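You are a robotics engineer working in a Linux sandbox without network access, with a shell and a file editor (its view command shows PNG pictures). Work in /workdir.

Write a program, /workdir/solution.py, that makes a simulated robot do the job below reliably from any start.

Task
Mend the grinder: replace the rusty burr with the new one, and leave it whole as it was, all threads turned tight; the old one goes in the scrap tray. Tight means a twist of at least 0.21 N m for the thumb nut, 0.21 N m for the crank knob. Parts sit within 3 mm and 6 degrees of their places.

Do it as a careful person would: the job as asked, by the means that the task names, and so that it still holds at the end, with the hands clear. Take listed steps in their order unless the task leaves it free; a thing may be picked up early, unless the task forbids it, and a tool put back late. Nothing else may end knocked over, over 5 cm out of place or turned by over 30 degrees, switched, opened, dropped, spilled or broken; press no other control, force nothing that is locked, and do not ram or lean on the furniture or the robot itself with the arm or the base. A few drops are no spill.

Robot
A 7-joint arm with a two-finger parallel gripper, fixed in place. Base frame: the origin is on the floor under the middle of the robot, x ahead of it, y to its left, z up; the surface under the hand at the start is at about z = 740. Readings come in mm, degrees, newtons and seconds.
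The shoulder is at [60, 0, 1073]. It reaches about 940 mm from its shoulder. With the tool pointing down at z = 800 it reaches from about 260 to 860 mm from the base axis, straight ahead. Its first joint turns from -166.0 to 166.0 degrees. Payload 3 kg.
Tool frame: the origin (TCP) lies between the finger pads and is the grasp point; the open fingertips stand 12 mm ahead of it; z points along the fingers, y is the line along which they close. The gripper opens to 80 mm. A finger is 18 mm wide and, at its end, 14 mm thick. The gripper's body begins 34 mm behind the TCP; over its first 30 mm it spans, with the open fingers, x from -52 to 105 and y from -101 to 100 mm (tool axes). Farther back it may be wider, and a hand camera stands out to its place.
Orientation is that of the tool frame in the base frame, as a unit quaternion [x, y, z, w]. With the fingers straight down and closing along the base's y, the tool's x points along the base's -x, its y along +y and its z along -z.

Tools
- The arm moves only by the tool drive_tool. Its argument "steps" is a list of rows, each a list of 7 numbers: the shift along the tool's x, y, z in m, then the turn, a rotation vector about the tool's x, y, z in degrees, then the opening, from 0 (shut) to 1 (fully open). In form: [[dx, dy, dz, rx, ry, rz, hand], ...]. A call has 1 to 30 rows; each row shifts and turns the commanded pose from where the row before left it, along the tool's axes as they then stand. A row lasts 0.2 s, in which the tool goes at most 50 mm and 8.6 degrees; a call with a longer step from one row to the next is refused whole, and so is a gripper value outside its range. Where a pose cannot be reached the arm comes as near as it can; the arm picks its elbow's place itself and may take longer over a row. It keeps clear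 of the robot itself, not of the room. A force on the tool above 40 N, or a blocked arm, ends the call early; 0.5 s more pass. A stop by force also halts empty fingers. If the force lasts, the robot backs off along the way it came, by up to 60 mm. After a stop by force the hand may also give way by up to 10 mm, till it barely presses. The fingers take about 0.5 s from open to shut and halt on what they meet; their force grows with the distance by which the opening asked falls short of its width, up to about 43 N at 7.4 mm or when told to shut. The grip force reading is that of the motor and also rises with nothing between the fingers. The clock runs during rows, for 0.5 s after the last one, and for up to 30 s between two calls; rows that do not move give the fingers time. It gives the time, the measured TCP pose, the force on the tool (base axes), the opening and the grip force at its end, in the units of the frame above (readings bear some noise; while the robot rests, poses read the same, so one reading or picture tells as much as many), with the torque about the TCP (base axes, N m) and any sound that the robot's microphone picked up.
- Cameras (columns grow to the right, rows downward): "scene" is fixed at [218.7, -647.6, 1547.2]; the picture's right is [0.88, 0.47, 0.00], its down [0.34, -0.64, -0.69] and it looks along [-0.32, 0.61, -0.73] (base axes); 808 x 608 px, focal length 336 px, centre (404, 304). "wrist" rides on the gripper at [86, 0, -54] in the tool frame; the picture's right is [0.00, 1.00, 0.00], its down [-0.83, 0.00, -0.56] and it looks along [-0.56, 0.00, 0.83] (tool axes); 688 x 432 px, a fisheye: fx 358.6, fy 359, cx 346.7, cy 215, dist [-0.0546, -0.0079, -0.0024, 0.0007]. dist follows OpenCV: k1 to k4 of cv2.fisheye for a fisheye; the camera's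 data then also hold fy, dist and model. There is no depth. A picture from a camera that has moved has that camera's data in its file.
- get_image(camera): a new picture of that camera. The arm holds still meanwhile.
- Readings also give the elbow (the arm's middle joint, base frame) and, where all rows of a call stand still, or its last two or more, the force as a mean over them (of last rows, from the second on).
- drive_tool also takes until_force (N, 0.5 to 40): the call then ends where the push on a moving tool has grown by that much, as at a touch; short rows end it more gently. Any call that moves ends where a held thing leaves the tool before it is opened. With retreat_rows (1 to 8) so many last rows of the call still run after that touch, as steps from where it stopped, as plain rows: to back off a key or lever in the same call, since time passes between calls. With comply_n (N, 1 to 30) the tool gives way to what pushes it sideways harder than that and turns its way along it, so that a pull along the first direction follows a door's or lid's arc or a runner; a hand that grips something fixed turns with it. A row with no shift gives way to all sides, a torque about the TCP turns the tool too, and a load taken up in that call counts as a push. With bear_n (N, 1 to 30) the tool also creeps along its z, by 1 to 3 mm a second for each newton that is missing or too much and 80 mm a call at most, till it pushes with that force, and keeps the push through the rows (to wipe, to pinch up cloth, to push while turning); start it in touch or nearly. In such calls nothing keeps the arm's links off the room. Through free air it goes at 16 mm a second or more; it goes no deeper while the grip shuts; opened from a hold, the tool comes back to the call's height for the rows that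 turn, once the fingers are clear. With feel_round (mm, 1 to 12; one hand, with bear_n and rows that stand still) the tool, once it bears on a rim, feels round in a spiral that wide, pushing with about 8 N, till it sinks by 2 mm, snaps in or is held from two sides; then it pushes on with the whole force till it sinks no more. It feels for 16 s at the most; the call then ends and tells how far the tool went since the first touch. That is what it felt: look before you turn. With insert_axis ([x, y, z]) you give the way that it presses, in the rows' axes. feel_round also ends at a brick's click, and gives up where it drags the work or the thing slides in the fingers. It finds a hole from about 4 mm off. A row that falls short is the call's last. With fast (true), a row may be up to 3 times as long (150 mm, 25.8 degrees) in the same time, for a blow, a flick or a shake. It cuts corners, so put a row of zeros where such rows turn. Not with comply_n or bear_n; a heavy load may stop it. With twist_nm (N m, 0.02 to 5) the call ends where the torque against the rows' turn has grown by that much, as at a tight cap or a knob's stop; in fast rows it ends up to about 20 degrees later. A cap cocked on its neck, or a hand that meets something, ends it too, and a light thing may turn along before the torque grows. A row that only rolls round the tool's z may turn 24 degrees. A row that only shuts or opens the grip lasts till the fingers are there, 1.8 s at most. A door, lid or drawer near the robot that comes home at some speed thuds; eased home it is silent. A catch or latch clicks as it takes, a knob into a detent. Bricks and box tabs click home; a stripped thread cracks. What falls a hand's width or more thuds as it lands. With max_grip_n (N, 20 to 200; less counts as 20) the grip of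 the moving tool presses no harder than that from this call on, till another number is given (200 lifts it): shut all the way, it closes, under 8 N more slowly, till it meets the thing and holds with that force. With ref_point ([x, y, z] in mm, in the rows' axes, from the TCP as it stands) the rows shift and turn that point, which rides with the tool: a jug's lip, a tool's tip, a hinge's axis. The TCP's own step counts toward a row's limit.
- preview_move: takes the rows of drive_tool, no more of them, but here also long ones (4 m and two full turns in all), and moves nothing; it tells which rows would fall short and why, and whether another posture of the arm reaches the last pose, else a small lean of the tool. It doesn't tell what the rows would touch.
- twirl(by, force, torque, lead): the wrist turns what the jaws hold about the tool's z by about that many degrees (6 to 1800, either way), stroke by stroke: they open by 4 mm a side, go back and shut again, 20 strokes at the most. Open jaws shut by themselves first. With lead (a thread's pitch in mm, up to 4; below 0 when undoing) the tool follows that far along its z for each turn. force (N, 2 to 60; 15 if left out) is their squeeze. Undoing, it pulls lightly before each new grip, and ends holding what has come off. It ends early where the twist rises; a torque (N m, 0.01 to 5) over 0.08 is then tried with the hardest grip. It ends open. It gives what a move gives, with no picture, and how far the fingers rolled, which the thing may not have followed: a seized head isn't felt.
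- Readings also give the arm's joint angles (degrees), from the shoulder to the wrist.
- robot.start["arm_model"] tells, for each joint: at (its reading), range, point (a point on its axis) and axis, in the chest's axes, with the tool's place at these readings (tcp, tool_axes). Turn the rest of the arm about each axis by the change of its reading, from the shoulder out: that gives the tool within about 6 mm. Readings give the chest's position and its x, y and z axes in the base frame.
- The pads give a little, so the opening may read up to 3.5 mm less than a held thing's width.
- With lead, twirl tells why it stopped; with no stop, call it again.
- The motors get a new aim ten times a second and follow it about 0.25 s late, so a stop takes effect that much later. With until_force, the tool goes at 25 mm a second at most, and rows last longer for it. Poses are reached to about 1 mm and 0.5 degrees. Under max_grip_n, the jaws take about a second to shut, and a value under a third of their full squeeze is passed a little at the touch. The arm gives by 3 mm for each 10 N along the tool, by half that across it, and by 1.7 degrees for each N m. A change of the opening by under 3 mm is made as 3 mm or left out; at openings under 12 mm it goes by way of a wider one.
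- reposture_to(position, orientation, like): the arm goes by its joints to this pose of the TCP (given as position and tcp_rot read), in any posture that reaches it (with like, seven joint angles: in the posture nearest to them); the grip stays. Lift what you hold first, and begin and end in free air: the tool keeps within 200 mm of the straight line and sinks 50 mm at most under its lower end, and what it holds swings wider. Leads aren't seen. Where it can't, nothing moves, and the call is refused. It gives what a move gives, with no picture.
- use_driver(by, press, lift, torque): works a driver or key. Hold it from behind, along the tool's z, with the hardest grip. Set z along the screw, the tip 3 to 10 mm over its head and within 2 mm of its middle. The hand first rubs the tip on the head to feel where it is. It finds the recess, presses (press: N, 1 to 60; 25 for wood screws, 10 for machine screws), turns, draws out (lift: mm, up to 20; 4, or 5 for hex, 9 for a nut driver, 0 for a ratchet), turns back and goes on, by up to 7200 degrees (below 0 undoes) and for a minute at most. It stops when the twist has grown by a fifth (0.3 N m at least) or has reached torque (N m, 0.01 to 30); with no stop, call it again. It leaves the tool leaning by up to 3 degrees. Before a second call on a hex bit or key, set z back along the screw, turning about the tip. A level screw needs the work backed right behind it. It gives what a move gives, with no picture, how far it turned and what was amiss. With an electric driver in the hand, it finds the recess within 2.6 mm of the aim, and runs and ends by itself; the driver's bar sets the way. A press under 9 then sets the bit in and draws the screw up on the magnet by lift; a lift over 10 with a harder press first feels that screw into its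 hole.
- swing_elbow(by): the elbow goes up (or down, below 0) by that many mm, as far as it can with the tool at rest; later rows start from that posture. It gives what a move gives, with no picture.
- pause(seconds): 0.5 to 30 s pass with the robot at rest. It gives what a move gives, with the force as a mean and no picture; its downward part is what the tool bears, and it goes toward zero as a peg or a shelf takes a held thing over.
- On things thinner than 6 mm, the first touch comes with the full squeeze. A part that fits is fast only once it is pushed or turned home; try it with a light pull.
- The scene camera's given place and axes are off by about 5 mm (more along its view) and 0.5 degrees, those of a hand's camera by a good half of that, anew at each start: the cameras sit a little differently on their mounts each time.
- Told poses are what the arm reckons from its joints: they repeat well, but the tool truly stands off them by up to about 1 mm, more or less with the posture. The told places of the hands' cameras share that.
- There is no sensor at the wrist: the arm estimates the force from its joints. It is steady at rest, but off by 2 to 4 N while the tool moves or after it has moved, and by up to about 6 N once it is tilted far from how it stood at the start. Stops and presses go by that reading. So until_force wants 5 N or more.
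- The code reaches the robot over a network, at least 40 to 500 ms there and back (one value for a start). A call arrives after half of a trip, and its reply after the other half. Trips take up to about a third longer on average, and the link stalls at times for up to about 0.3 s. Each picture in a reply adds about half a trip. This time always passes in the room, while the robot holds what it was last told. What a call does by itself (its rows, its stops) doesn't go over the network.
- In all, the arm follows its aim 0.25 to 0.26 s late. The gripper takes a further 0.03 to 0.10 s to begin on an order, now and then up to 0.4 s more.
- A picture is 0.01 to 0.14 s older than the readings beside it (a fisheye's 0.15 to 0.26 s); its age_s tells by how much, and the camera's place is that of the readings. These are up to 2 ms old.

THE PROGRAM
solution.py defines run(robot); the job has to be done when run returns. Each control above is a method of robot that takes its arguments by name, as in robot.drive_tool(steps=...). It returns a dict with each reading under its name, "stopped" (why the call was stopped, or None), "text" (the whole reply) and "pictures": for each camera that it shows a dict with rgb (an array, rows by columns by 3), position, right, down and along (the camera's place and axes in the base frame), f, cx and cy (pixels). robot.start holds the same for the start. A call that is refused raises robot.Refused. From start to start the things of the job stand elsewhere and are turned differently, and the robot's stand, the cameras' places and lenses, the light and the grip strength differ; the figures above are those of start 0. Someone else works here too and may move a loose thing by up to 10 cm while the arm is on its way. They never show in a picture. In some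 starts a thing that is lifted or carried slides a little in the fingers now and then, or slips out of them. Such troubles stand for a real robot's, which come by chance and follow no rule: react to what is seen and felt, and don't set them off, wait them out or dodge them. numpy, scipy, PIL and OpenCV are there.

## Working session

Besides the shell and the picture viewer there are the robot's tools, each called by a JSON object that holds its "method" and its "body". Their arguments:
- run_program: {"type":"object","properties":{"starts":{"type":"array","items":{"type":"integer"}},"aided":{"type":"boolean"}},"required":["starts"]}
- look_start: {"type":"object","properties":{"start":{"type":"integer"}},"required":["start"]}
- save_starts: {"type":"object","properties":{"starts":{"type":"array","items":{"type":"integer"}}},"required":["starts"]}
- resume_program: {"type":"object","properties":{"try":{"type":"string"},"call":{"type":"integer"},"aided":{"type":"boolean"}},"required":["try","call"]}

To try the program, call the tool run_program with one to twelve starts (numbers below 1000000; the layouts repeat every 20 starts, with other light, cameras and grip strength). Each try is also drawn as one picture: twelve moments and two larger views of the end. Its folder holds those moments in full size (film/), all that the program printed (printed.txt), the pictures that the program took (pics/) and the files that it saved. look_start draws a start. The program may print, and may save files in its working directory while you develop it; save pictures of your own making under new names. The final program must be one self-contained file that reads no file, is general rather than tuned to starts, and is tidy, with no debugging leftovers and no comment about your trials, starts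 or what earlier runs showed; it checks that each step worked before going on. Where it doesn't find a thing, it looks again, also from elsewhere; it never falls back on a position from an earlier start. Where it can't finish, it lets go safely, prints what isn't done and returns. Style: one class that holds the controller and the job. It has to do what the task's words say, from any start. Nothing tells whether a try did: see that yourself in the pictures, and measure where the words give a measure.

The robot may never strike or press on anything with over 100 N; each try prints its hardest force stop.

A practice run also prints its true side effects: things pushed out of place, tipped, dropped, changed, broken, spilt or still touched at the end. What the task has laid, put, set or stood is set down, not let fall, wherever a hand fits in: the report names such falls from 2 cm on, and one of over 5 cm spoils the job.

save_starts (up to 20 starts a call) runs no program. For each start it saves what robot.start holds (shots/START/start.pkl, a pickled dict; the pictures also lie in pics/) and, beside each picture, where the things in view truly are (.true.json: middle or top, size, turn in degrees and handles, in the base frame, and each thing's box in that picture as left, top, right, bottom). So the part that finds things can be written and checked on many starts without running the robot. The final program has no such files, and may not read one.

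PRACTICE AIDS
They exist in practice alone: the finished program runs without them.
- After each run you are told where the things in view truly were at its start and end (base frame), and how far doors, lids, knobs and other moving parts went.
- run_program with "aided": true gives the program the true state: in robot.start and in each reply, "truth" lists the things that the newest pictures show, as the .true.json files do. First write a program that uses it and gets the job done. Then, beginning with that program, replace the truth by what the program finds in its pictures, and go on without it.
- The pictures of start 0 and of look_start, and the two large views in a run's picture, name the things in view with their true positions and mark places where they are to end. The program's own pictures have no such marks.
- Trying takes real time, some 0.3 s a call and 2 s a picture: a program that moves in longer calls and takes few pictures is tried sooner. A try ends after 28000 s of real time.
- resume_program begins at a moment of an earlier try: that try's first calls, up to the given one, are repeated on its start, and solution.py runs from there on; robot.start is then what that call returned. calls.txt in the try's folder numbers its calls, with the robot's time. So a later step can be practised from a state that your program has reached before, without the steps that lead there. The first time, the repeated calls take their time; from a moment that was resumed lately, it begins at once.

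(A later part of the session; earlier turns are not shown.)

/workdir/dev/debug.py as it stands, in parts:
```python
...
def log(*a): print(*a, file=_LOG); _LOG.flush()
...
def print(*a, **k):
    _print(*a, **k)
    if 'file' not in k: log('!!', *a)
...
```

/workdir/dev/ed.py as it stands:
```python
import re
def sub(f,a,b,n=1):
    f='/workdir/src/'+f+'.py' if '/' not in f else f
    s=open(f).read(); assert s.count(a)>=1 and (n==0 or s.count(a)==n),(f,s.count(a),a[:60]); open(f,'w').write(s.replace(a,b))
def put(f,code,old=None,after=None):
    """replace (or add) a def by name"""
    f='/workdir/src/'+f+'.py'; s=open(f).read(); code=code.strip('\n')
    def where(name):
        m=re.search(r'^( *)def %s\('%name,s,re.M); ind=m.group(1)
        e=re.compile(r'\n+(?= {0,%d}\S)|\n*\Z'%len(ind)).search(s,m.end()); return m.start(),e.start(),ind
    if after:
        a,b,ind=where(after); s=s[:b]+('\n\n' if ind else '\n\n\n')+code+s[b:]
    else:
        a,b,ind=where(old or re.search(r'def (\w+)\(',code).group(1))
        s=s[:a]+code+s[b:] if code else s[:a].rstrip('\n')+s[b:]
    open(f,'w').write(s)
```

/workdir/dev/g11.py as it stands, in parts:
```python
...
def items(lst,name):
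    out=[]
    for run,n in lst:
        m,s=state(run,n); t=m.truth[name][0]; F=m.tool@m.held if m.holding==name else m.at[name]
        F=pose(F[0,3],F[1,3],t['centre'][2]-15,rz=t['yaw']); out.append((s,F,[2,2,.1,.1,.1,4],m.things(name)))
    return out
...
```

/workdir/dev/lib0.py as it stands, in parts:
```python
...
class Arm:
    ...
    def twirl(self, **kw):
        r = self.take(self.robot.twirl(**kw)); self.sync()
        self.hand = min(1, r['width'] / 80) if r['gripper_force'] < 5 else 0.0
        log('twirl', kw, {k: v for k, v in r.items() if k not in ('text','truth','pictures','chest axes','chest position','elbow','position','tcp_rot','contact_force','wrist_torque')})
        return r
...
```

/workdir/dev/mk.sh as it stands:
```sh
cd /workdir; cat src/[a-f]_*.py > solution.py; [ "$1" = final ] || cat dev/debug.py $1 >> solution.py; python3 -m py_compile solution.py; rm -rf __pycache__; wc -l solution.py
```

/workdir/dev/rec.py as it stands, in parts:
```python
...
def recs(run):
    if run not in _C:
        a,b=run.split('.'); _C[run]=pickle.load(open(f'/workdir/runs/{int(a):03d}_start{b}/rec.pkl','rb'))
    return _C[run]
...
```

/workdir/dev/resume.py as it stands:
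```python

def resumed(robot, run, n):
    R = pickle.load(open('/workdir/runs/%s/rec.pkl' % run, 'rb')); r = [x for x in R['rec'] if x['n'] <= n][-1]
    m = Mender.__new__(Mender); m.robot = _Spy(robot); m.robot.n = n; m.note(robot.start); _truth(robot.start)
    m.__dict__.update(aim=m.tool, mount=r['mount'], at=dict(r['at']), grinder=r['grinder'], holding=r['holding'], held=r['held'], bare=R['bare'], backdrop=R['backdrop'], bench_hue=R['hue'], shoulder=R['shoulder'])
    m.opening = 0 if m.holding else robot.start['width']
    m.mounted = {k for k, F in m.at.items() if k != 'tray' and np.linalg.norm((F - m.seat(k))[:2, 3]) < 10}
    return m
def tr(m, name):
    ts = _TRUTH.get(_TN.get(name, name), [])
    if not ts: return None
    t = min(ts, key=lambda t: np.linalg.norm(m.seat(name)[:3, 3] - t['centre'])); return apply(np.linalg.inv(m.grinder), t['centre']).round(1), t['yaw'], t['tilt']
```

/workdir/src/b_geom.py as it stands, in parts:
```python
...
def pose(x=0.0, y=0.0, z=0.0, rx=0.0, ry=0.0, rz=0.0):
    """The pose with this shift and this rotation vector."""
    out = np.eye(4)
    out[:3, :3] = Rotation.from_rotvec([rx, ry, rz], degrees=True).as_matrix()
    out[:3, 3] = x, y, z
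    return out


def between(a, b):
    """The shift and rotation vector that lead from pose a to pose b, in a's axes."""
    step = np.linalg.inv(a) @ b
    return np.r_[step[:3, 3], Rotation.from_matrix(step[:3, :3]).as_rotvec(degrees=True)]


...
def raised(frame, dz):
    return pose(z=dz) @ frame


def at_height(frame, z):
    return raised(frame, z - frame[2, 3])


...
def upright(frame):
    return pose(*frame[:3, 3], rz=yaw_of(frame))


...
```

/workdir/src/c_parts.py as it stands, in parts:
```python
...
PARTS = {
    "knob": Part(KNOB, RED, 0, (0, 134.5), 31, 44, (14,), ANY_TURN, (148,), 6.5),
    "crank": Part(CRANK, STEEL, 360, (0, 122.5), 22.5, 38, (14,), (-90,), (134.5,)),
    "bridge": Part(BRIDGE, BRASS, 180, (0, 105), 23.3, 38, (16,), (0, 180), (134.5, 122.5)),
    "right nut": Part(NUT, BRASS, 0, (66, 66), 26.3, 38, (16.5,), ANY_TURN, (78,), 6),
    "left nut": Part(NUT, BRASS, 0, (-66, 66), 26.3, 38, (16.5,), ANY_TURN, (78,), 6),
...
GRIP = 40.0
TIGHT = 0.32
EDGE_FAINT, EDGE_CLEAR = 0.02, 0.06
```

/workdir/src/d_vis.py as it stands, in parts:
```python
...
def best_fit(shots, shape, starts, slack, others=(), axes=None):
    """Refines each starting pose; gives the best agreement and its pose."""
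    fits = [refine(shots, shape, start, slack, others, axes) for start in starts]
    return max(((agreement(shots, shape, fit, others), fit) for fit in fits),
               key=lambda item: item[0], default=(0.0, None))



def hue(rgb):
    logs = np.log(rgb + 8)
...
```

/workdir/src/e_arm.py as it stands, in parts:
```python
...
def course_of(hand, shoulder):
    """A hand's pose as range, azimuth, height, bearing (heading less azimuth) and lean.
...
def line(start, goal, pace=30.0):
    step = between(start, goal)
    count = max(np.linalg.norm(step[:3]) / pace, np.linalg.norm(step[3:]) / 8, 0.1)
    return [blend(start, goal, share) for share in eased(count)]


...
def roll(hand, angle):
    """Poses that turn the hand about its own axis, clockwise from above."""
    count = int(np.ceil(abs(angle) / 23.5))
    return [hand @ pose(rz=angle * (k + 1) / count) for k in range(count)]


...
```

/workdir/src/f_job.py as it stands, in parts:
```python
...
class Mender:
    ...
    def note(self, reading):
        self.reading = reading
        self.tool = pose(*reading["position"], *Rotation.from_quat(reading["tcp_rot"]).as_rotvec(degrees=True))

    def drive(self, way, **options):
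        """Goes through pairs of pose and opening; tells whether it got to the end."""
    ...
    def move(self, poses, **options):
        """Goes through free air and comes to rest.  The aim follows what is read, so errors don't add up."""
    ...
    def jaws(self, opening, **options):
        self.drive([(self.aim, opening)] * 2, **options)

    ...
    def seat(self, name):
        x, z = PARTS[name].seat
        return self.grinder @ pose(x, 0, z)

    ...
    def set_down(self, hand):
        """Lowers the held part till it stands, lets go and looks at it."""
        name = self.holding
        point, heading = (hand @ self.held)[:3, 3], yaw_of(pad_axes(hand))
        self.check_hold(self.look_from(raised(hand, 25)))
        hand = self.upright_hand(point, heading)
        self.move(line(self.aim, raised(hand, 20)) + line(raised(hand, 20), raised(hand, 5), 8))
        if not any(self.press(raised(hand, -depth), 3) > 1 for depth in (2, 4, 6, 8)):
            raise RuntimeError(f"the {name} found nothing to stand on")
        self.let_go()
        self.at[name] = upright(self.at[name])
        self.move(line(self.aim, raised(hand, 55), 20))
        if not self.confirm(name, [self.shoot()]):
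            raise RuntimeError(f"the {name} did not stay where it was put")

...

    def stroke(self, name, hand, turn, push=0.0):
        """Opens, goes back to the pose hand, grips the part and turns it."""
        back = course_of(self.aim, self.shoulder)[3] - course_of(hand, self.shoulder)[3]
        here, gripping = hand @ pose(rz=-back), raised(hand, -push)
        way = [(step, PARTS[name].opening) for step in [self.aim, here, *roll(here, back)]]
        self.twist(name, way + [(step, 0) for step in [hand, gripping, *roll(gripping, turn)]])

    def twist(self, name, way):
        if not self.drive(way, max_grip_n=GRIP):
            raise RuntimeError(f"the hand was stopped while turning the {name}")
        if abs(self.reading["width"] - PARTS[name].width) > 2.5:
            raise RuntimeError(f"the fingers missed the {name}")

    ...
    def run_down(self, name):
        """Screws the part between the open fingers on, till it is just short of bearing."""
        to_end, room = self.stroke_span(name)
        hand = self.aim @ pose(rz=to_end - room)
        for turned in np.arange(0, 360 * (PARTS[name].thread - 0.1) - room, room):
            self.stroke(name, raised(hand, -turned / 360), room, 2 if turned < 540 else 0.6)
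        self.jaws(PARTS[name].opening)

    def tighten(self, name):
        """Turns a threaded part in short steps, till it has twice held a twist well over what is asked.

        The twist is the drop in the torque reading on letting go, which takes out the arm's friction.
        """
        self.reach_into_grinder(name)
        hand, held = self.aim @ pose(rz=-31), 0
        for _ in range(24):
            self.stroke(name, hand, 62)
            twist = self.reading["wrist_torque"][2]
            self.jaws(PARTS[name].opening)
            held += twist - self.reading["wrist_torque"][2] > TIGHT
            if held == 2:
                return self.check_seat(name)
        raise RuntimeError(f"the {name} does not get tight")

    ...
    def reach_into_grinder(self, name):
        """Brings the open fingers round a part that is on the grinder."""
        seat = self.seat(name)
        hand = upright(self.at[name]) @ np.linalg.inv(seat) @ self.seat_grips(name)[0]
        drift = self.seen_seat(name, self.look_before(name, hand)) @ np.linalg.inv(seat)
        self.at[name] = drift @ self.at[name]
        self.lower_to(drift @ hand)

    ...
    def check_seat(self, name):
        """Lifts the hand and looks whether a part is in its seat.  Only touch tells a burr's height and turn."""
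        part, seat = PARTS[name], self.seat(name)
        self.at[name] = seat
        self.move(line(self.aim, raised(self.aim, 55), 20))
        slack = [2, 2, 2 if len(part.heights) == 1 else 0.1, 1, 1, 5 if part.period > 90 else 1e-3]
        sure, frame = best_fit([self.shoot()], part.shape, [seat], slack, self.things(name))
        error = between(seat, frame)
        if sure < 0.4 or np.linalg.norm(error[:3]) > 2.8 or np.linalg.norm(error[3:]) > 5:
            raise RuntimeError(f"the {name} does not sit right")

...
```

```bash
cd /workdir && cat runs/020_start0/log.txt | cut -c1-250 | head -60; cat runs/019_start0/log.txt | cut -c1-250 | head -60; cat /tmp/x.py
```

```text
 0.03  0.02  0.03 | -0.01 -0.01 -0.01 25.4 (array([66.3,  1. , 79.3]), -25.0, 0) (array([-66.6,   1. ,  72.3]), 140.0, 1)
-0.08 -0.09 -0.09 | -0.05 -0.05 -0.05 25.4 (array([66.3,  1. , 79.3]), -115.0, 0) (array([-66.6,   1. ,  72.3]), 140.0, 1)
 0.01 -0.04 -0.03 |  0.05  0.05  0.05 25.4 (array([66.3,  1. , 79.3]), 155.0, 0) (array([-66.6,   1. ,  72.3]), 140.0, 1)
-0.01 -0.02 -0.03 |  0.01  0.01  0.01 25.4 (array([66.3,  1. , 79.3]), 66.0, 0) (array([-66.6,   1. ,  72.3]), 140.0, 1)
-0.13 -0.11 -0.11 | -0.08 -0.08 -0.08 25.4 (array([66.3,  1. , 78.3]), -25.0, 0) (array([-66.6,   1. ,  72.3]), 140.0, 1)
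-0.17 -0.19 -0.17 | -0.20 -0.20 -0.19 25.4 (array([66.3,  1. , 78.3]), -115.0, 0) (array([-66.6,   1. ,  72.3]), 140.0, 1)
-0.08 -0.10 -0.09 | -0.07 -0.08 -0.07 25.4 (array([66.3,  1. , 78.3]), 155.0, 0) (array([-66.6,   1. ,  72.3]), 140.0, 1)
 0.09  0.11  0.09 |  0.10  0.10  0.10 25.4 (array([66.3,  1. , 78.3]), 65.0, 0) (array([-66.6,   1. ,  72.3]), 140.0, 1)
-0.03 -0.05 -0.05 |  0.12  0.11  0.11 25.4 (array([66.3,  1. , 77.3]), -25.0, 0) (array([-66.6,   1. ,  72.3]), 140.0, 1)
-0.02 -0.04 -0.05 | -0.05 -0.05 -0.05 25.4 (array([66.3,  1. , 77.3]), -55.0, 0) (array([-66.6,   1. ,  72.3]), 140.0, 1)
-0.14 -0.10 -0.10 | -0.05 -0.05 -0.05 26.7 (array([66.3,  1. , 77.3]), -88.0, 0) (array([-66.6,   1. ,  72.3]), 140.0, 1)
-0.16 -0.15 -0.15 | -0.13 -0.13 -0.13 27.3 (array([66.3,  1. , 77.3]), -121.0, 0) (array([-66.6,   1. ,  72.3]), 140.0, 1)
-0.08 -0.07 -0.07 | -0.10 -0.10 -0.11 25.4 (array([66.3,  1. , 77.3]), -143.0, 0) (array([-66.6,   1. ,  72.3]), 140.0, 0)
 0.12  0.04  0.05 |  0.04  0.04  0.04 26.9 (array([66.3,  1. , 77.3]), -176.0, 0) (array([-66.6,   1. ,  72.3]), 140.0, 0)
 0.14  0.05 -0.02 | -0.04 -0.04 -0.04 25.4 (array([66.3,  1. , 77.3]), 171.0, 0) (array([-66.6,   1. ,  72.3]), 140.0, 0)
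clock: 1074.0
position: [596.3, 361.0, 821.6]
tcp_rot: [0.963, -0.268, 0.001, 0.001]
contact_force: [1.3, -0.4, 0.8]
mean force: [1.3, -0.39, 0.75]
wrist_torque: [-0.14, 0.12, -0.04]
width: 38.4
gripper_force: 0.0
joint angles: [32.8, 36.6, 1.2, 104.8, -1.4, 38.6, -114.0]
elbow: [273.2, 140.1, 1277.0]
chest position: [0.1, -0.0, 1073.1]
chest axes: [[1.0, 0.0, 0.0], [0.0, 1.0, 0.0], [0.0, 0.0, 1.0]]
stops so far: 1, the hardest at 40 N ['stopped', 'text', 'clock', 'position', 'tcp_rot', 'contact_force', 'mean force', 'wrist_torque', 'width', 'gripper_force', 'joint angles', 'elbow', 'chest position', 'chest axes', 'stops so far', 'truth', 'pictu
[66.9  0.6 87.3] tilt 0.2 [-1.1, -1.6, 0.2] [0.19, -0.12, -0.02] 38.2 [  39.   36.   -5.  105.    5.   39. -104.] (array([66.3,  1. , 80.3]), 66.0, 0) (array([-0.9,  0.3, 83.3]), -45.0, 2)
[66.7 -0.5 85.4] tilt 0.2 [-0.5, 0.3, -0.9] [-0.04, -0.11, -0.01] 38.2 [  39.   36.   -5.  105.    5.   39. -104.] (array([66.3,  1. , 80.3]), 66.0, 0) (array([-0.9,  0.3, 83.3]), -45.0, 2)
[65.7  0.6 84.6] tilt 0.1 [1.2, 1.8, 2.2] [0.03, 0.07, 0.09] 25.4 [ 47.  37. -14. 104.  13.  40. -63.] (array([66.3,  1. , 79.3]), -25.0, 0) (array([-0.9,  0.3, 83.3]), -45.0, 2)
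[66.1  0.2 84.3] tilt 0.2 [-3.2, 0.5, 3.0] [-0.11, -0.01, 0.01] 25.4 [ 46.  37. -13. 104.  12.  40. -63.] (array([66.3,  1. , 79.3]), -115.0, 0) (array([-0.9,  0.3, 83.3]), -45.0, 2)
[65.6  0.6 84.1] tilt 0.3 [-3.4, -1.4, 3.1] [0.06, -0.03, -0.07] 25.4 [ 46.  37. -13. 104.  12.  40. -62.] (array([66.3,  1. , 79.3]), 155.0, 0) (array([-0.9,  0.3, 83.3]), -45.0, 2)
[65.6  0.6 83.9] tilt 0.3 [-3.6, 1.4, 2.7] [-0.18, -0.1, -0.01] 25.4 [ 45.  37. -12. 104.  11.  40. -62.] (array([66.3,  1. , 79.3]), 65.0, 0) (array([-0.9,  0.3, 83.3]), -45.0, 2)
[65.5  0.7 83.6] tilt 0.2 [-1.5, 0.0, 3.7] [0.01, -0.26, -0.19] 25.4 [ 45.  37. -12. 104.  11.  40. -62.] (array([66.3,  1. , 78.3]), -25.0, 0) (array([-0.9,  0.3, 83.3]), -45.0, 2)
[65.5  0.6 83.6] tilt 0.1 [0.1, 1.8, 3.6] [-0.03, -0.09, 0.08] 25.4 [ 45.  37. -11. 104.  11.  40. -62.] (array([66.3,  1. , 78.3]), -115.0, 0) (array([-0.9,  0.3, 83.3]), -45.0, 2)
[65.7  0.6 83.1] tilt 0.2 [-0.9, 3.2, 3.5] [-0.3, 0.0, 0.03] 25.4 [ 44.  37. -11. 104.  11.  39. -61.] (array([66.3,  1. , 78.3]), 155.0, 0) (array([-0.9,  0.3, 83.3]), -45.0, 2)
[65.3  0.6 82.6] tilt 0.3 [4.1, 4.8, 0.0] [-0.06, 0.34, 0.06] 25.4 [ 44.  37. -11. 104.  10.  40. -61.] (array([66.3,  1. , 78.3]), 65.0, 0) (array([-0.9,  0.3, 83.3]), -45.0, 2)
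[65.9  0.6 81.8] tilt 0.3 [-2.0, 3.0, -0.2] [-0.08, -0.19, -0.1] 25.4 [ 44.  37. -10. 104.  10.  39. -60.] (array([66.3,  1. , 77.3]), -25.0, 0) (array([-0.9,  0.3, 83.3]), -45.0, 2)
[66.1  0.4 82.1] tilt 0.3 [-0.4, -0.6, 1.5] [0.31, 0.05, -0.13] 25.4 [ 44.  37. -11. 104.  10.  39. -61.] (array([66.3,  1. , 77.3]), -115.0, 0) (array([-0.9,  0.3, 83.3]), -45.0, 2)
[66.2  0.3 81.8] tilt 0.0 [-3.8, 1.5, 2.1] [-0.07, -0.33, 0.53] 25.4 [ 44.  37. -11. 105.  10.  39. -62.] (array([66.3,  1. , 77.3]), 158.0, 0) (array([-0.9,  0.3, 83.3]), -45.0, 2)
[67.1 -1.  81.2] tilt 0.3 [-1.0, -3.1, 1.5] [0.16, 0.41, -0.08] 26.7 [ 44.  37. -11. 105.  10.  39. -61.] (array([66.3,  1. , 77.3]), 102.0, 0) (array([-0.9,  0.3, 83.3]), -45.0, 2)
[66.8 -0.8 81. ] tilt 0.0 [-2.1, -3.4, 2.6] [0.25, -0.1, 0.11] 27.3 [ 44.  37. -10. 105.  10.  39. -61.] (array([66.3,  1. , 77.3]), 93.0, 0) (array([-0.9,  0.3, 83.3]), -45.0, 2)
[74.2 -8.5 78.5] tilt 0.9 [-8.0, -25.0, 3.3] [-0.12, -0.04, 0.25] 24.4 [ 44.  37. -11. 105.  10.  39. -61.] (array([66.3,  1. , 77.3]), 91.0, 0) (array([-0.9,  0.3, 83.3]), -45.0, 2)
[66.9 -0.8 80.9] tilt 0.1 [1.6, -1.4, 2.7] [-0.19, 0.18, 0.03] 27.3 [ 43.  37. -10. 105.  10.  39. -61.] (array([66.3,  1. , 77.3]), 86.0, 0) (array([-0.9,  0.3, 83.3]), -45.0, 2)
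[66.7 -0.6 81. ] tilt 0.2 [0.3, -1.1, 5.0] [-0.07, 0.19, 0.3] 27.3 [ 43.  37. -10. 105.   9.  39. -61.] (array([66.3,  1. , 77.3]), 83.0, 0) (array([-0.9,  0.3, 83.3]), -45.0, 2)
[71.9 -6.8 78.9] tilt 1.6 [-5.4, -18.9, 5.6] [-0.37, 0.28, 0.78] 28.3 [ 43.  37. -11. 104.  10.  41. -62.] (array([66.3,  1. , 77.3]), 84.0, 0) (array([-0.9,  0.3, 83.3]), -45.0, 2)
[72.2 -7.  79. ] tilt 1.6 [-5.3, -17.2, 5.6] [-0.2, 0.44, 0.47] 28.1 [ 42.  37. -10. 105.   9.  40. -62.] (array([66.3,  1. , 77.3]), 84.0, 0) (array([-0.9,  0.3, 83.3]), -45.0, 2)
[71.5 -6.6 79. ] tilt 1.5 [-8.4, -17.2, 6.7] [-0.36, 0.08, 0.47] 29.0 [ 42.  37.  -9. 104.   8.  40. -61.] (array([66.3,  1. , 77.3]), 84.0, 0) (array([-0.9,  0.3, 83.3]), -45.0, 2)
def run(robot):
    m = resumed(robot, '018_start0', 384); name = 'right nut'; part = PARTS[name]
    home = m.seated_hand(name, m.seat(name))
    m.let_go(); m.at[name] = at_height(home @ m.held, m.at[name][2, 3])
    m.move([grip_on(part, m.at[name], yaw_of(m.seat_grips(name)[0]), 0)])
    hand = m.aim @ pose(rz=-46)
    def T(): return '%5.2f' % m.reading['wrist_torque'][2]
    for k in range(15):
        turn = 92 if k < 9 else 32
        m.stroke(raised(hand, -min(k, 10) / 4), turn, 38, 1.0); a = [T()]; w = m.reading['width']
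        m.jaws(0); a.append(T())
        m.note(m.robot.pause(seconds=1)); a.append(T())
        m.jaws(38); a.append('| ' + T())
        m.jaws(38); a.append(T())
        m.note(m.robot.pause(seconds=1)); a.append(T())
        m.robot.get_image(camera='wrist')
        log(*a, w, tr(m, name), tr(m, 'left nut'))
    log(m.reading['text'], list(m.reading))
```

```bash
cd /workdir && grep -h "twirl" runs/00[345]_start0/calls.txt | cut -c1-200; ls runs/005_start0 runs/004_start0; grep -h -A2 "twirl" runs/00[45]_start0/*.txt | grep -v "^--" | cut -c1-420 | head -60
```

```text
15 21.7 s twirl
4 15.7 s twirl
6 34.1 s twirl
8 52.8 s twirl
10 71.3 s twirl
12 90.0 s twirl
14 108.1 s twirl
16 126.9 s twirl
18 145.6 s twirl
4 15.7 s twirl
6 34.1 s twirl
8 52.8 s twirl
10 71.3 s twirl
12 90.0 s twirl
14 108.1 s twirl
16 126.9 s twirl
18 145.6 s twirl
19 178.5 s twirl
21 211.6 s twirl
23 229.4 s twirl
runs/004_start0:
calls.txt
film
film.png
log.txt
pics
printed.txt
solution.py

runs/005_start0:
calls.txt
film
film.png
log.txt
pics
printed.txt
solution.py
4 15.7 s twirl
5 15.8 s get_image
6 34.1 s twirl
7 34.2 s get_image
8 52.8 s twirl
9 52.9 s get_image
10 71.3 s twirl
11 71.4 s get_image
12 90.0 s twirl
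13 90.1 s get_image
14 108.1 s twirl
15 108.2 s get_image
16 126.9 s twirl
17 127.0 s get_image
18 145.6 s twirl
19 145.7 s get_image
20 147.3 s drive_tool
twirl {'by': -180, 'force': 40, 'lead': -2} {'stopped': None, 'clock': 15.7, 'mean force': [-0.92, -0.03, -0.43], 'width': 48.1, 'gripper_force': 0.1, 'joint angles': [15.6, 31.2, 26.4, 106.8, -18.8, 46.3, -173.3], 'fingers rolled': -180.0, 'strokes': 2}
 t 15.7 p [549.6, 408.7, 888.5] e [0. 0. 0.] yaw 45.0 z [ 0.1 -0.2] F [-0.9, 0.0, -0.5] Tz -0.02 w 48.1 g 0.1 q7 -173.3 
    crank knob [550.0, 409.0, 885.0] 135.0 0 [875.0, 895.0]
twirl {'by': -180, 'force': 40, 'lead': -2} {'stopped': None, 'clock': 34.1, 'mean force': [-0.24, -0.57, -0.07], 'width': 48.1, 'gripper_force': 0.0, 'joint angles': [11.1, 32.5, 31.3, 106.7, -22.6, 46.9, -170.9], 'fingers rolled': -180.0, 'strokes': 2}
 t 34.1 p [549.8, 408.9, 889.0] e [0. 0. 0.] yaw 45.0 z [ 0.1 -0.1] F [-0.3, -0.6, -0.1] Tz -0.11 w 48.1 g 0.0 q7 -170.9 
    crank knob [550.0, 409.0, 885.0] -45.0 0 [875.0, 895.0]
twirl {'by': -180, 'force': 40, 'lead': -2} {'stopped': None, 'clock': 52.8, 'mean force': [-0.59, -0.36, -1.05], 'width': 48.1, 'gripper_force': 0.1, 'joint angles': [8.0, 33.6, 35.0, 106.5, -25.5, 47.9, -169.4], 'fingers rolled': -180.0, 'strokes': 2}
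 t 52.8 p [549.4, 408.5, 889.7] e [0. 0. 0.] yaw 45.3 z [ 0.  -0.1] F [-0.5, -0.3, -1.0] Tz -0.11 w 48.1 g 0.1 q7 -169.4 
    crank knob [550.0, 409.0, 886.0] 135.0 0 [876.0, 896.0]
twirl {'by': -180, 'force': 40, 'lead': -2} {'stopped': None, 'clock': 71.3, 'mean force': [0.07, -0.84, -0.61], 'width': 48.1, 'gripper_force': 0.1, 'joint angles': [5.6, 34.7, 37.8, 106.0, -27.6, 48.9, -168.3], 'fingers rolled': -180.0, 'strokes': 2}
 t 71.3 p [550.0, 409.1, 890.3] e [0. 0. 0.] yaw 45.5 z [-0.1 -0. ] F [0.1, -0.8, -0.7] Tz -0.15 w 48.1 g 0.1 q7 -168.3 
    crank knob [550.0, 409.0, 886.0] -45.0 0 [876.0, 896.0]
twirl {'by': -180, 'force': 40, 'lead': -2} {'stopped': None, 'clock': 90.0, 'mean force': [0.94, 0.59, 1.04], 'width': 48.1, 'gripper_force': 0.0, 'joint angles': [4.0, 35.2, 39.6, 106.2, -29.5, 49.5, -167.2], 'fingers rolled': -180.0, 'strokes': 2}
 t 90.0 p [548.7, 407.7, 890.8] e [0. 0. 0.] yaw 45.5 z [ 0.1 -0.5] F [0.9, 0.6, 1.0] Tz -0.06 w 48.1 g 0.0 q7 -167.2 
    crank knob [550.0, 409.0, 887.0] 135.0 0 [877.0, 897.0]
twirl {'by': -180, 'force': 40, 'lead': -2} {'stopped': None, 'clock': 108.1, 'mean force': [-0.4, 0.15, 1.85], 'width': 48.1, 'gripper_force': 0.1, 'joint angles': [2.9, 36.1, 41.1, 105.6, -30.8, 50.0, -166.6], 'fingers rolled': -180.0, 'strokes': 2}
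 t 108.1 p [550.4, 409.7, 891.5] e [0. 0. 0.] yaw 45.6 z [ 0.2 -0.2] F [-0.4, 0.2, 1.8] Tz -0.2 w 48.1 g 0.1 q7 -166.6 
    crank knob [550.0, 409.0, 887.0] -45.0 0 [877.0, 897.0]
twirl {'by': -180, 'force': 40, 'lead': -2} {'stopped': None, 'clock': 126.9, 'mean force': [-1.94, -0.73, -0.27], 'width': 48.1, 'gripper_force': 0.1, 'joint angles': [1.6, 36.1, 42.4, 106.3, -31.4, 49.8, -166.3], 'fingers rolled': -180.0, 'strokes': 2}
 t 126.9 p [548.7, 407.9, 892.1] e [0. 0. 0.] yaw 45.6 z [0.1 0. ] F [-1.9, -0.7, -0.3] Tz -0.07 w 48.1 g 0.1 q7 -166.3 
    crank knob [550.0, 409.0, 888.0] 135.0 0 [878.0, 898.0]
twirl {'by': -180, 'force': 40, 'lead': -2} {'stopped': None, 'clock': 145.6, 'mean force': [-0.26, -0.86, 0.27], 'width': 48.1, 'gripper_force': 0.1, 'joint angles': [1.1, 36.9, 43.2, 105.5, -32.2, 50.4, -166.0], 'fingers rolled': -180.0, 'strokes': 2}
 t 145.6 p [550.7, 409.8, 893.0] e [0. 0. 0.] yaw 45.8 z [0.1 0. ] F [-0.3, -0.9, 0.3] Tz -0.03 w 48.1 g 0.1 q7 -166.0 
    crank knob [550.0, 409.0, 888.0] -45.0 0 [878.0, 898.0]
4 15.7 s twirl
5 15.8 s get_image
6 34.1 s twirl
7 34.2 s get_image
8 52.8 s twirl
9 52.9 s get_image
10 71.3 s twirl
11 71.4 s get_image
12 90.0 s twirl
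13 90.1 s get_image
14 108.1 s twirl
15 108.2 s get_image
16 126.9 s twirl
17 127.0 s get_image
18 145.6 s twirl
19 178.5 s twirl
20 178.6 s get_image
21 211.6 s twirl
22 211.7 s get_image
```

```bash
cd /workdir && grep -n "== persist" runs/021_start0/log.txt | head -20; cat > /tmp/x.py <<'EOF'
def run(robot):
    m = resumed(robot, '021_start0', N0); name = 'right nut'; part = PARTS[name]
    for k in ('right nut', 'left nut'): m.at[k] = m.seat(k)
    m.reach_into_grinder(name)
    mid = m.aim
    for _ in range(5): m.stroke(name, mid @ pose(rz=40), -80)
    hand = mid @ pose(rz=-31)
    def go(tw, step):
        m.stroke(name, hand, 0.01); t0 = m.reading['wrist_torque'][2]
        m.drive([(hand @ pose(rz=a), 0) for a in np.arange(step, 62.1, step)], twist_nm=tw)
        r = m.reading; a = between(hand, m.tool)[5]
        m.jaws(38); t2 = m.reading['wrist_torque'][2]
        m.robot.get_image(camera='wrist')
        log(tw, step, 'turned %.0f' % a, t0, r['wrist_torque'][2], t2, r['width'], (r['stopped'] or '')[:150], tr(m, name))
    for tw in (0.05, 0.1, 0.15, 0.2, 0.25, 0.3, 0.3): go(tw, 10)
    for tw in (0.3, 0.3, 0.3, 0.3, 0.3, 0.4, 0.4, 0.5, 0.5, 0.6, 0.7, 0.8, 0.9, 1.0): go(tw, 4)
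    log(m.reading['text'][-200:])
    for _ in range(2): m.stroke(name, mid @ pose(rz=40), -80)
    for _ in range(5):
        m.stroke(name, hand, 0.01)
        r = m.robot.twirl(by=60, force=40, torque=0.35, lead=1); m.note(r); m.aim = m.tool; m.opening = 38
        m.robot.get_image(camera='wrist')
        log('twirl turned %.0f' % between(hand, m.tool)[5], {k: v for k, v in r.items() if k not in ('text','truth','pictures','chest axes','chest position','elbow','position','tcp_rot','contact_force')}, tr(m, name))
EOF
```

```text
4:== persist take_off knob #20 t=47 cpu=17
11:== persist take_off crank #45 t=147 cpu=18
17:== persist take_off bridge #61 t=179 cpu=20
23:== persist take_off right nut #77 t=210 cpu=21
30:== persist take_off left nut #117 t=334 cpu=23
37:== persist take_off hopper #168 t=479 cpu=24
43:== persist take_off ring #184 t=512 cpu=27
49:== persist take_off rusty burr #199 t=541 cpu=28
55:== persist put_on new burr #214 t=572 cpu=30
73:== persist put_on ring #240 t=615 cpu=34
85:== persist put_on hopper #259 t=650 cpu=36
97:== persist put_on left nut #278 t=682 cpu=38
110:== persist put_on right nut #334 t=837 cpu=40
123:== persist tighten right nut #379 t=963 cpu=42
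126:== persist tighten left nut #391 t=987 cpu=43
138:== persist tighten right nut #598 t=1440 cpu=45
```

```bash
cd /workdir && sed -i 's/N0/379/' /tmp/x.py && sh dev/mk.sh "dev/resume.py /tmp/x.py"
```

```text
1285 solution.py
```

{"method": "resume_program", "body": {"try": "021_start0", "call": 379, "aided": true}}

```text
start 0: the program ran to its end; ended at 1188 s after 110 calls; force stops 0; side effects: none; picture: runs/022_start0/film.png
truly, at the start (base frame, mm): new burr middle [660.0, 313.0, 755.0], turned -158.0 degrees; ring burr middle [550.0, 409.0, 787.0], turned -45.0 degrees; grinder hopper middle [550.0, 409.0, 822.0], turned -45.0 degrees; bearing bridge middle [550.0, 409.0, 854.0], turned -45.0 degrees; grinder crank middle [578.0, 437.0, 890.0], turned -45.0 degrees; thumb nut middle [503.0, 455.0, 814.0], turned -45.0 degrees; thumb nut middle [597.0, 362.0, 814.0], turned -45.0 degrees; crank knob middle [550.0, 409.0, 884.0], turned -45.0 degrees; scrap tray top [424.0, 678.0, 744.0], turned -153.0 degrees; scrap tray middle [424.0, 678.0, 752.0], turned -63.0 degrees
truly, at the end (base frame, mm): ring burr middle [550.0, 409.0, 787.0], turned -45.0 degrees; grinder hopper middle [550.0, 409.0, 823.0], turned -45.0 degrees; bearing bridge middle [366.0, 479.0, 749.0], turned -28.0 degrees; grinder crank middle [611.0, 186.0, 768.0], turned -128.0 degrees; thumb nut middle [503.0, 455.0, 814.0], turned -130.0 degrees; thumb nut middle [597.0, 362.0, 814.0], turned -175.0 degrees; crank knob middle [451.0, 282.0, 750.0], turned -47.0 degrees; rusty burr middle [253.0, 536.0, 755.0], turned 21.0 degrees; scrap tray top [424.0, 678.0, 744.0], turned -153.0 degrees; leaflet middle [829.0, 509.0, 873.0], turned -51.0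 degrees; scrap tray middle [424.0, 678.0, 752.0], turned -63.0 degrees
```

```bash
cd /workdir && grep -v STOPPED runs/022_start0/log.txt | cut -c1-420
```

```text
0.05 10 turned 19 0.01 -0.06 -0.09 27.3 stopped in row 4: the torque grew by the amount asked; the commanded pose is now the measured one (array([66.3,  1. , 75. ]), -32.0, 0)
0.1 10 turned 61 0.03 0.02 0.1 25.2  (array([66.3,  1. , 75. ]), -96.0, 0)
0.15 10 turned 60 0.05 -0.19 -0.18 26.7  (array([66.3,  1. , 75. ]), -155.0, 0)
0.2 10 turned 60 0.09 -0.13 -0.17 27.1  (array([66.3,  1. , 74. ]), 145.0, 0)
0.25 10 turned 60 0.21 0.09 0.12 25.2  (array([66.3,  1. , 74. ]), 84.0, 0)
0.3 10 turned 60 -0.18 -0.04 -0.04 26.7  (array([66.3,  1. , 74. ]), 27.0, 0)
0.3 10 turned 60 -0.04 0.01 -0.03 27.1  (array([66.3,  1. , 74. ]), -33.0, 0)
0.3 4 turned 60 0.11 -0.09 -0.04 25.2  (array([66.3,  1. , 74. ]), -96.0, 0)
0.3 4 turned 60 -0.08 -0.13 -0.15 26.2  (array([66.3,  1. , 74. ]), -150.0, 0)
0.3 4 turned 16 0.03 0.01 0.07 27.1 stopped in row 5: the torque grew by the amount asked; the commanded pose is now the measured one (array([66.3,  1. , 74. ]), -161.0, 0)
0.3 4 turned 54 0.14 -0.11 -0.07 25.2 stopped in row 15: the torque grew by the amount asked; the commanded pose is now the measured one (array([66.3,  1. , 74. ]), -180.0, 0)
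0.3 4 turned 10 -0.06 -0.37 -0.06 25.2 stopped in row 4: the torque grew by the amount asked; the commanded pose is now the measured one (array([66.3,  1. , 74. ]), 179.0, 0)
0.4 4 turned 11 -0.22 -0.35 -0.05 25.2 stopped in row 5: the torque grew by the amount asked; the commanded pose is now the measured one (array([66.3,  1. , 74. ]), 177.0, 0)
0.4 4 turned 12 0.08 -0.09 0.05 25.2 stopped in row 5: the torque grew by the amount asked; the commanded pose is now the measured one (array([66.3,  1. , 74. ]), 177.0, 0)
0.5 4 turned 12 -0.17 -0.19 0.1 25.2 stopped in row 5: the torque grew by the amount asked; the commanded pose is now the measured one (array([66.3,  1. , 74. ]), 177.0, 0)
0.5 4 turned 15 0.07 0.08 -0.02 25.2 stopped in row 6: the torque grew by the amount asked; the commanded pose is now the measured one (array([66.3,  1. , 74. ]), 174.0, 0)
0.6 4 turned 16 -0.04 0.03 -0.05 25.2 stopped in row 6: the torque grew by the amount asked; the commanded pose is now the measured one (array([66.3,  1. , 74. ]), 174.0, 0)
0.7 4 turned 16 0.05 0.16 0.01 25.2 stopped in row 6: the torque grew by the amount asked; the commanded pose is now the measured one (array([66.3,  1. , 74. ]), 174.0, 0)
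0.8 4 turned 60 -0.13 0.2 -0.13 25.2  (array([66.3,  1. , 74. ]), 173.0, 0)
0.9 4 turned 60 -0.14 0.08 -0.1 25.2  (array([66.3,  1. , 74. ]), 172.0, 0)
1.0 4 turned 60 -0.15 -0.04 -0.1 25.4  (array([66.3,  1. , 74. ]), 172.0, 0)
9.6, -62.2]
elbow: [294.9, 104.9, 1274.1]
joints allow a turn about the tool's z of: [220.0, -170.0]
chest position: [0.1, -0.0, 1073.1]
chest axes: [[1.0, 0.0, 0.0], [0.0, 1.0, 0.0], [0.0, 0.0, 1.0]]
twirl turned 60 {'stopped': None, 'clock': 1137.1, 'mean force': [-0.24, -1.88, 0.11], 'wrist_torque': [0.05, -0.14, -0.08], 'width': 39.3, 'gripper_force': 0.2, 'joint angles': [17.6, 38.3, 17.6, 104.2, -16.8, 40.1, -61.3], 'fingers rolled': 60.0, 'strokes': 1} (array([66.3,  1. , 74. ]), -97.0, 0)
twirl turned 60 {'stopped': None, 'clock': 1146.1, 'mean force': [-0.62, 1.09, 0.93], 'wrist_torque': [-0.22, 0.02, 0.0], 'width': 41.8, 'gripper_force': 0.1, 'joint angles': [17.3, 38.4, 18.0, 104.1, -17.4, 40.3, -60.9], 'fingers rolled': 60.0, 'strokes': 1} (array([66.3,  1. , 74. ]), -154.0, 0)
twirl turned 14 {'stopped': 'the twist at the wrist rose to the torque asked for', 'clock': 1160.6, 'mean force': [-0.75, -2.32, 0.87], 'wrist_torque': [0.14, -0.18, -0.26], 'width': 42.0, 'gripper_force': 0.0, 'joint angles': [9.1, 40.4, 26.9, 103.9, -25.9, 41.8, -101.7], 'fingers rolled': 11.0, 'strokes': 2} (array([66.3,  1. , 74. ]), -169.0, 0)
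twirl turned 3 {'stopped': 'the twist at the wrist rose to the torque asked for', 'clock': 1174.6, 'mean force': [0.38, -1.46, 2.19], 'wrist_torque': [0.15, -0.11, 0.04], 'width': 39.3, 'gripper_force': 0.1, 'joint angles': [7.2, 41.2, 29.0, 103.6, -28.2, 42.5, -112.1], 'fingers rolled': 1.0, 'strokes': 2} (array([66.3,  1. , 74. ]), -175.0, 0)
twirl turned 2 {'stopped': 'the twist at the wrist rose to the torque asked for', 'clock': 1187.8, 'mean force': [0.72, 0.86, 0.12], 'wrist_torque': [-0.02, 0.02, -0.01], 'width': 39.3, 'gripper_force': 0.1, 'joint angles': [7.1, 41.2, 29.1, 103.6, -28.3, 42.5, -112.2], 'fingers rolled': 2.0, 'strokes': 2} (array([66.3,  1. , 74. ]), -175.0, 0)
```

```bash
cd /workdir && for d in runs/01[5-8]_* runs/021_*; do grep -B3 -A5 "slipped out" $d/log.txt | grep -E "STOPPED|slipped|spot|on_grinder" | sed "s|^|${d#runs/} |" | cut -c1-260; done; grep -B6 "stopped on its way" runs/021_start5/log.txt | cut -c1-300
```

```text
017_start13     raise RuntimeError(f"the {name} slipped out of the fingers")
017_start13 RuntimeError: the right nut slipped out of the fingers
017_start5     raise RuntimeError(f"the {name} slipped out of the fingers")
017_start5 RuntimeError: the new burr slipped out of the fingers
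018_start5   #321 STOPPED stopped in row 4: the held thing left the tool; the commanded pose is now the measured one [0.9, -1.2, 3.3] 0.0 [433.9, -180.7, 782.3]
018_start5 !! Trouble: the new burr slipped out of the fingers.
018_start5   spot new burr True [0.78 0.77 0.42 0.4  0.36 0.35] ERR [-0.4 -0.7 -0.1] yaw 82.5/-6.0 tilt 0.0/0
018_start6   #161 STOPPED stopped in row 10: the held thing left the tool; the commanded pose is now the measured one [1.9, 1.0, 0.9] 0.0 [505.8, 598.8, 872.1]
018_start6 !! Trouble: the left nut slipped out of the fingers.
018_start6   spot left nut True [0.85 0.8 ] ERR [-0.1  0.   1. ] yaw -0.9/104.0 tilt 0.0/0
021_start10   #222 STOPPED stopped in row 5: the held thing left the tool; the commanded pose is now the measured one [-1.0, -1.3, 1.2] 0.0 [679.9, 272.4, 869.4]
021_start10 !! Trouble: the new burr slipped out of the fingers.
021_start10   spot new burr False [0.46 0.43 0.41 0.35 0.31 0.31] ERR [-21.1   1.9  95.3] yaw 63.3/-115.0 tilt 0.1/0
021_start10   spot new burr True [0.83 0.83 0.22 0.21 0.14 0.12] ERR [ 0.3 -0.3  0.7] yaw 58.9/-115.0 tilt 0.0/0
021_start13   #55 STOPPED stopped in row 18: the held thing left the tool; the commanded pose is now the measured one [0.4, -0.3, -0.9] 0.0 [119.9, 538.2, 798.5]
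021_start13 !! Trouble: the crank slipped out of the fingers.
021_start13   spot crank True [0.8  0.8  0.51 0.49 0.12 0.  ] ERR [ 0.6 -0.1 -0.1] yaw 53.0/54.0 tilt 0.0/0
021_start6   #238 STOPPED stopped in row 5: the held thing left the tool; the commanded pose is now the measured one [-0.2, 0.7, -0.7] 0.0 [233.3, 482.5, 876.4]
021_start6 !! Trouble: the new burr slipped out of the fingers.
021_start6   spot new burr False [0.24 0.23 0.17 0.13 0.13 0.12] ERR [ -7.3  -1.9 102.3] yaw 7.3/17.0 tilt 0.5/0
021_start6   spot new burr True [0.8  0.79 0.19 0.19 0.19 0.17] ERR [-0.6  0.2  0.5] yaw 12.0/17.0 tilt 0.0/0
021_start6   #253 STOPPED stopped in row 8: the held thing left the tool; the commanded pose is now the measured one [-0.2, -1.1, -2.0] 0.0 [241.5, 483.7, 933.5]
021_start6 !! Trouble: the new burr slipped out of the fingers.
021_start6   spot new burr False [0.19 0.18 0.17 0.16 0.16 0.13] ERR [-17.2 -13.9 159.2] yaw 17.2/23.0 tilt 0.1/0
021_start6   spot new burr False [0.4  0.37 0.22 0.2  0.19 0.17] ERR [-17.2 -13.9 159.2] yaw 17.2/23.0 tilt 0.1/0
021_start6   spot new burr False [0.31 0.31 0.22 0.18 0.17 0.15] ERR [-17.2 -13.9 159.2] yaw 17.2/23.0 tilt 0.1/0
021_start8   #738 STOPPED stopped in row 9: the held thing left the tool; the commanded pose is now the measured one [-1.1, 0.9, 0.1] 0.0 [396.4, 296.0, 919.2]
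021_start8 !! Trouble: the bridge slipped out of the fingers.
021_start8   spot bridge False [0.57 0.49 0.45 0.37] ERR [-33.5 -35.6 159.6] yaw -38.4/-47.0 tilt 0.4/90
021_start8   spot bridge False [0.53 0.44 0.   0.  ] ERR [-33.5 -35.6 159.6] yaw -38.4/-47.0 tilt 0.4/90
021_start8   spot bridge False [0.56 0.52] ERR [-33.5 -35.6 159.6] yaw -38.4/-47.0 tilt 0.4/90
  #298 press 2.7 [-0.15  0.46] [-1.9, -0.2, 7.2] foot 72.2
  run 0.1 -0.1 0.1 -0.1 0.0 -0.0 0.1 0.0 0.2 0.0 -0.0 0.0 0.1 0.1 0.0 0.1 -0.0 0.1 -0.1 -0.1 0.1 -0.0 0.1 0.0 0.0 -0.1 -0.1 -0.0 -0.1 -0.1 -0.1
  #333 seat 0.82 [-0.1  0.2  0.8  0.1 -0.5 -0. ] ERR [ 0.1 -0.4  0.2] yaw -90.0/-163.0 tilt 0.5/0
== persist put_on right nut #333 t=922 cpu=42
  #336 confirm right nut True [0.83 0.83] [-60. 140.   0.] ERR [-0.1 -0.2  0.5] yaw 176.6/154.0 tilt 0.0/0
  #338 STOPPED stopped in row 1: the force on the tool changed by as much as was asked; the commanded pose now lies on the row's line, as far along as the tool got [-1.5, 0.3, -0.2] 37.9 [717.9, -40.2, 781.4]
!! Trouble: the hand was stopped on its way.
```

```bash
cd /workdir && cp -r src /tmp/src_021 && cat > /tmp/p.py <<'EOF'
exec(open('/workdir/dev/ed.py').read())
put('f_job', '''
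    def tighten(self, name):
        """Turns a threaded part on, till twice running it gives little way under a twist well over what is asked."""
        self.reach_into_grinder(name)
        hand, firm = self.aim @ pose(rz=-30), 0
        for _ in range(20):
            self.stroke(name, hand, 0)
            self.drive([(hand @ pose(rz=turn), 0) for turn in range(4, 61, 4)], twist_nm=TIGHT)
            halted = "torque" in (self.reading["stopped"] or "") and between(hand, self.tool)[5] < 25
            firm = firm + 1 if halted else 0
            if firm == 2:
                self.jaws(PARTS[name].opening)
                return self.check_seat(name)
        raise RuntimeError(f"the {name} does not get tight")
''')
put('f_job', '''
    def stroke(self, name, hand, turn, push=0.0):
        """Opens, goes back to the pose hand, grips the part and turns it."""
        back = course_of(self.aim, self.shoulder)[3] - course_of(hand, self.shoulder)[3]
        here, gripping = hand @ pose(rz=-back), raised(hand, -push)
        way = [(step, PARTS[name].opening) for step in [self.aim, here, *roll(here, back)]]
        way += [(step, 0) for step in [hand, gripping, *roll(gripping, turn)]]
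        if not self.drive(way, max_grip_n=GRIP):
            raise RuntimeError(f"the hand was stopped while turning the {name}")
        if abs(self.reading["width"] - PARTS[name].width) > 2.5:
            raise RuntimeError(f"the fingers missed the {name}")
''')
put('f_job', '', old='twist')
sub('f_job', '360 * (PARTS[name].thread - 0.1) - room', '360 * FREE_TURNS - room')
sub('c_parts', 'TIGHT = 0.32', 'TIGHT = 0.35\nFREE_TURNS = 5.9')
sub('f_job', 'np.linalg.norm(error[3:]) > 5:', 'np.linalg.norm(error[3:5]) > 5.5 or abs(error[5]) > 5:')
sub('f_job', 'self.at[name] = upright(self.at[name])\n        self.move(line(self.aim, raised(hand, 55), 20))', 'self.at[name] = at_height(upright(self.at[name]), point[2])\n        self.move(line(self.aim, raised(hand, 55), 20))')
sub('d_vis', 'default=(0.0, None))\n\n\n\n', 'default=(0.0, None))\n\n\n')
EOF
python3 /tmp/p.py; cat dev/bundle.py | head -80; python3 - <<'EOF'
exec(open('/workdir/dev/rec.py').read())
for run,a in (('21.10',222),('21.6',238),('21.8',738)):
    print(run,[r['n'] for r in recs(run)['rec'] if a<=r['n']<a+40])
EOF
```

```text
exec(open('dev/core.py').read())
import pickle, time
def tagged(solids, bores=(), step=1.5, plain=()):
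    body = Shape([*solids, *plain], bores, None)
    up = np.array([0.0, 0.0, 1.0]); around = np.radians(np.arange(7.5, 360, 15))[:, None, None]
    rows = []; names={}
    def gid(n): return names.setdefault(n,len(names))
    for s in [*solids, *bores]:
        for z in (s.z0, s.z1):
            points, normals = outline(s, z, step)
            filled = in_shape(body, points + 0.3 * (np.cos(around) * normals + np.sin(around) * up)).mean(0)
            crease = (abs(filled - 0.5) > 0.05) & (abs(filled - 0.5) < 0.45)
            if s.is_round: g=np.full(len(points),gid('rim r%.1f z%.1f @%g,%g'%(s.a if z==s.z0 else s.b,z,abs(s.x),abs(s.y))))
            else: g=np.where(normals[:,0]!=0,gid('x %.1f z%.1f @%g,%g'%(s.a,z,abs(s.x),abs(s.y))),gid('y %.1f z%.1f @%g,%g'%(s.b,z,abs(s.x),abs(s.y))))
            rows.append(np.c_[points, np.cross(up, normals), 0 * normals, g, normals, np.tile(np.sign([s.x,s.y]),(len(g),1))][crease])
    for s in (s for s in solids if s.is_round):
        slope = (s.b - s.a) / (s.z1 - s.z0)
        for z in np.arange(s.z0 + step / 2, s.z1, step):
            points, normals = outline(s, z, (s.a + slope * (z - s.z0)) / 8)
            bare = ~in_shape(body, points + 0.3 * normals)
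            g=np.full(len(points),gid('wall r%.1f-%.1f z%.1f-%.1f @%g,%g'%(s.a,s.b,s.z0,s.z1,abs(s.x),abs(s.y))))
            rows.append(np.c_[points, up + slope * normals, normals - slope * up, g, normals, np.tile(np.sign([s.x,s.y]),(len(g),1))][bare])
    return body._replace(edges=np.vstack(rows)), list(names)
def seen_full(shot, shape, frame):
    edges = shape.edges
    rays = apply(np.linalg.inv(frame), shot.camera[:3, 3]) - edges[:, :3]
    edges = edges[abs((rays * edges[:, 6:9]).sum(1)) < 0.063 * np.linalg.norm(rays, axis=1)]
    edges = edges[pick_pixels(shot.room, project(shot, apply(frame, edges[:, :3])))]
    return edges[~hidden(shot, apply(frame, edges[:, :3] + 0.2 * edges[:, 6:9]), shape, frame)]
STARTS=(0,1,3,4,5,9,11,13,16,17,18,19)
def dataset(st):
    D,T=pickle.load(open(f'runs/015_start{st}/D.pkl','rb'))
    S={}
    for k,(pic,p,R,q) in D.items():
        tool=np.eye(4); tool[:3,:3]=R; tool[:3,3]=p; S[k]=develop(pic,np.eye(4),tool,80)
    return S,T,pose(*T['grinder hopper']['centre'][:2],740,rz=T['grinder hopper']['yaw'])
def mounted(s,m): return s._replace(camera=s.camera@pose(*m))
def calib(shots,shape,G,reaches=(8,6,4,2.5,2)):
    x=np.zeros(10)
    fr=lambda x: G@pose(*x[6:9],rz=x[9])
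    for i,reach in enumerate(reaches):
        if i in(0,2): E=[seen_full(mounted(s,x[:6]),shape,fr(x)) for s in shots]
        M=[match_edges(mounted(s,x[:6]),e[:,:6],fr(x),reach) for s,e in zip(shots,E)]
        f=lambda x: np.concatenate([x/[3,3,3,.4,.4,.4,9,9,9,5]]+[misfit(mounted(s,x[:6]),m,fr(x),reach) for s,m in zip(shots,M)])
        x=least_squares(f,x,method='lm').x
    return x,fr(x),E,M
def bundle(shape,names,tags,starts=STARTS,prior=3):
    n=len(names); H=np.zeros((4*n,4*n)); b=np.zeros(4*n); W=np.zeros(n); N=np.zeros(n); Q=np.zeros(n); out={}
    for st in starts:
        S,T,G=dataset(st); shots=[S[t] for t in tags]
        x,F,E,M=calib(shots,shape,G); out[st]=(x,F)
        A=[];B=[];R=[]
        for s,e,m in zip(shots,E,M):
            err=lambda mx,fr,d=0: ((project(mounted(s,mx),apply(fr,e[:,:3]+d))-m[1])*m[2]).sum(1)
            r=err(x[:6],F); w=np.sqrt(m[3]/(1+(r/0.7)**2))
            a=[(err(x[:6]+0.01*np.eye(6)[i],F)-r)/0.01 for i in range(6)]+[(err(x[:6],F@pose(*0.01*np.eye(6)[i]))-r)/0.01 for i in(0,1,2,5)]
            g=e[:,9].astype(int); Bm=np.zeros((len(e),4*n)); k=np.arange(len(e))
            for j,d in enumerate((e[:,10:13],np.array([0,0,1.]),e[:,13:14]*[1,0,0],e[:,14:15]*[0,1,0])): Bm[k,4*g+j]=(err(x[:6],F,0.01*d)-r)/0.01
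            A.append(np.array(a).T*w[:,None]);B.append(Bm*w[:,None]);R.append(r*w)
            np.add.at(W,g,w*w); np.add.at(N,g,1); np.add.at(Q,g,(r*w)**2)
        A=np.vstack(A);B=np.vstack(B);R=np.concatenate(R)
        P=np.linalg.inv(A.T@A+np.diag([0]*8+[30,0])); H+=B.T@B-B.T@A@P@A.T@B; b+=B.T@R-B.T@A@P@(A.T@R+np.r_[[0]*8,30*x[8],0])
        print(st,x,'rms %.2f'%np.sqrt((R**2).mean()))
    C=np.linalg.inv(H+prior*np.eye(4*n)); d=-C@b
    for i,nm in enumerate(names):
        if N[i]>0: print('%-40s n%5d sure %.2f rms %.2f'%(nm,N[i],W[i]/N[i],np.sqrt(Q[i]/(W[i]+1e-9))),d[4*i:4*i+4])
    return out
if __name__=='__main__':
    two=(-66,66)
    solids=[slab(88,54,0,10),rod(41,10,42)]+[rod(6.3,10,14,x,y) for x in(-76,76) for y in(-42,42)]+[rod(9,10,60,x) for x in two]
    solids+=[rod(29,66,105),rod(31,60,66),slab(66,10,60,66)]+[rod(13,60,66,x) for x in two]
    solids+=[rod(12.7,66,78,x) for x in two]+[rod(13.7,78,81,x) for x in two]
    solids+=[rod(12,105,122),slab(29,5.5,105,110),slab(11.3,11.3,122,134),slab(7.5,44,122,128,y=44),rod(9,128,153,y=80,top=11.5),rod(11.5,153,173,y=80,top=10),rod(10,173,178,y=80,top=7.5)]
    solids+=[rod(15.7,138,150)]
    shape,names=tagged(solids,[rod(25.5,70,104.99)],step=2.5,plain=[rod(15.7,150,154,top=6),slab(16,13,10,24,y=-52),rod(12,134,138),rod(31,42,60)])
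    out=bundle(shape,names,['c-180','d-180','c-90','d-90','c0','d0','c80','d80'])
    pickle.dump(out,open('dev/cal.pkl','wb'))
    S,T,G=dataset(0); x,F=out[0]
    sheet([overlay(mounted(S[t],x[:6]),[(shape._replace(edges=shape.edges[:,:9]),F,())],size=750) for t in ('d-180','d-90','c0','b')],2)
21.10 [226, 228, 231, 234, 238, 241, 254, 256, 259]
21.6 [242, 244, 247, 250, 257, 259, 261, 264, 266, 269, 273]
21.8 [741, 743, 745, 748, 750, 752, 754, 756, 759, 761, 763, 766, 768, 770, 773, 775, 777]
```

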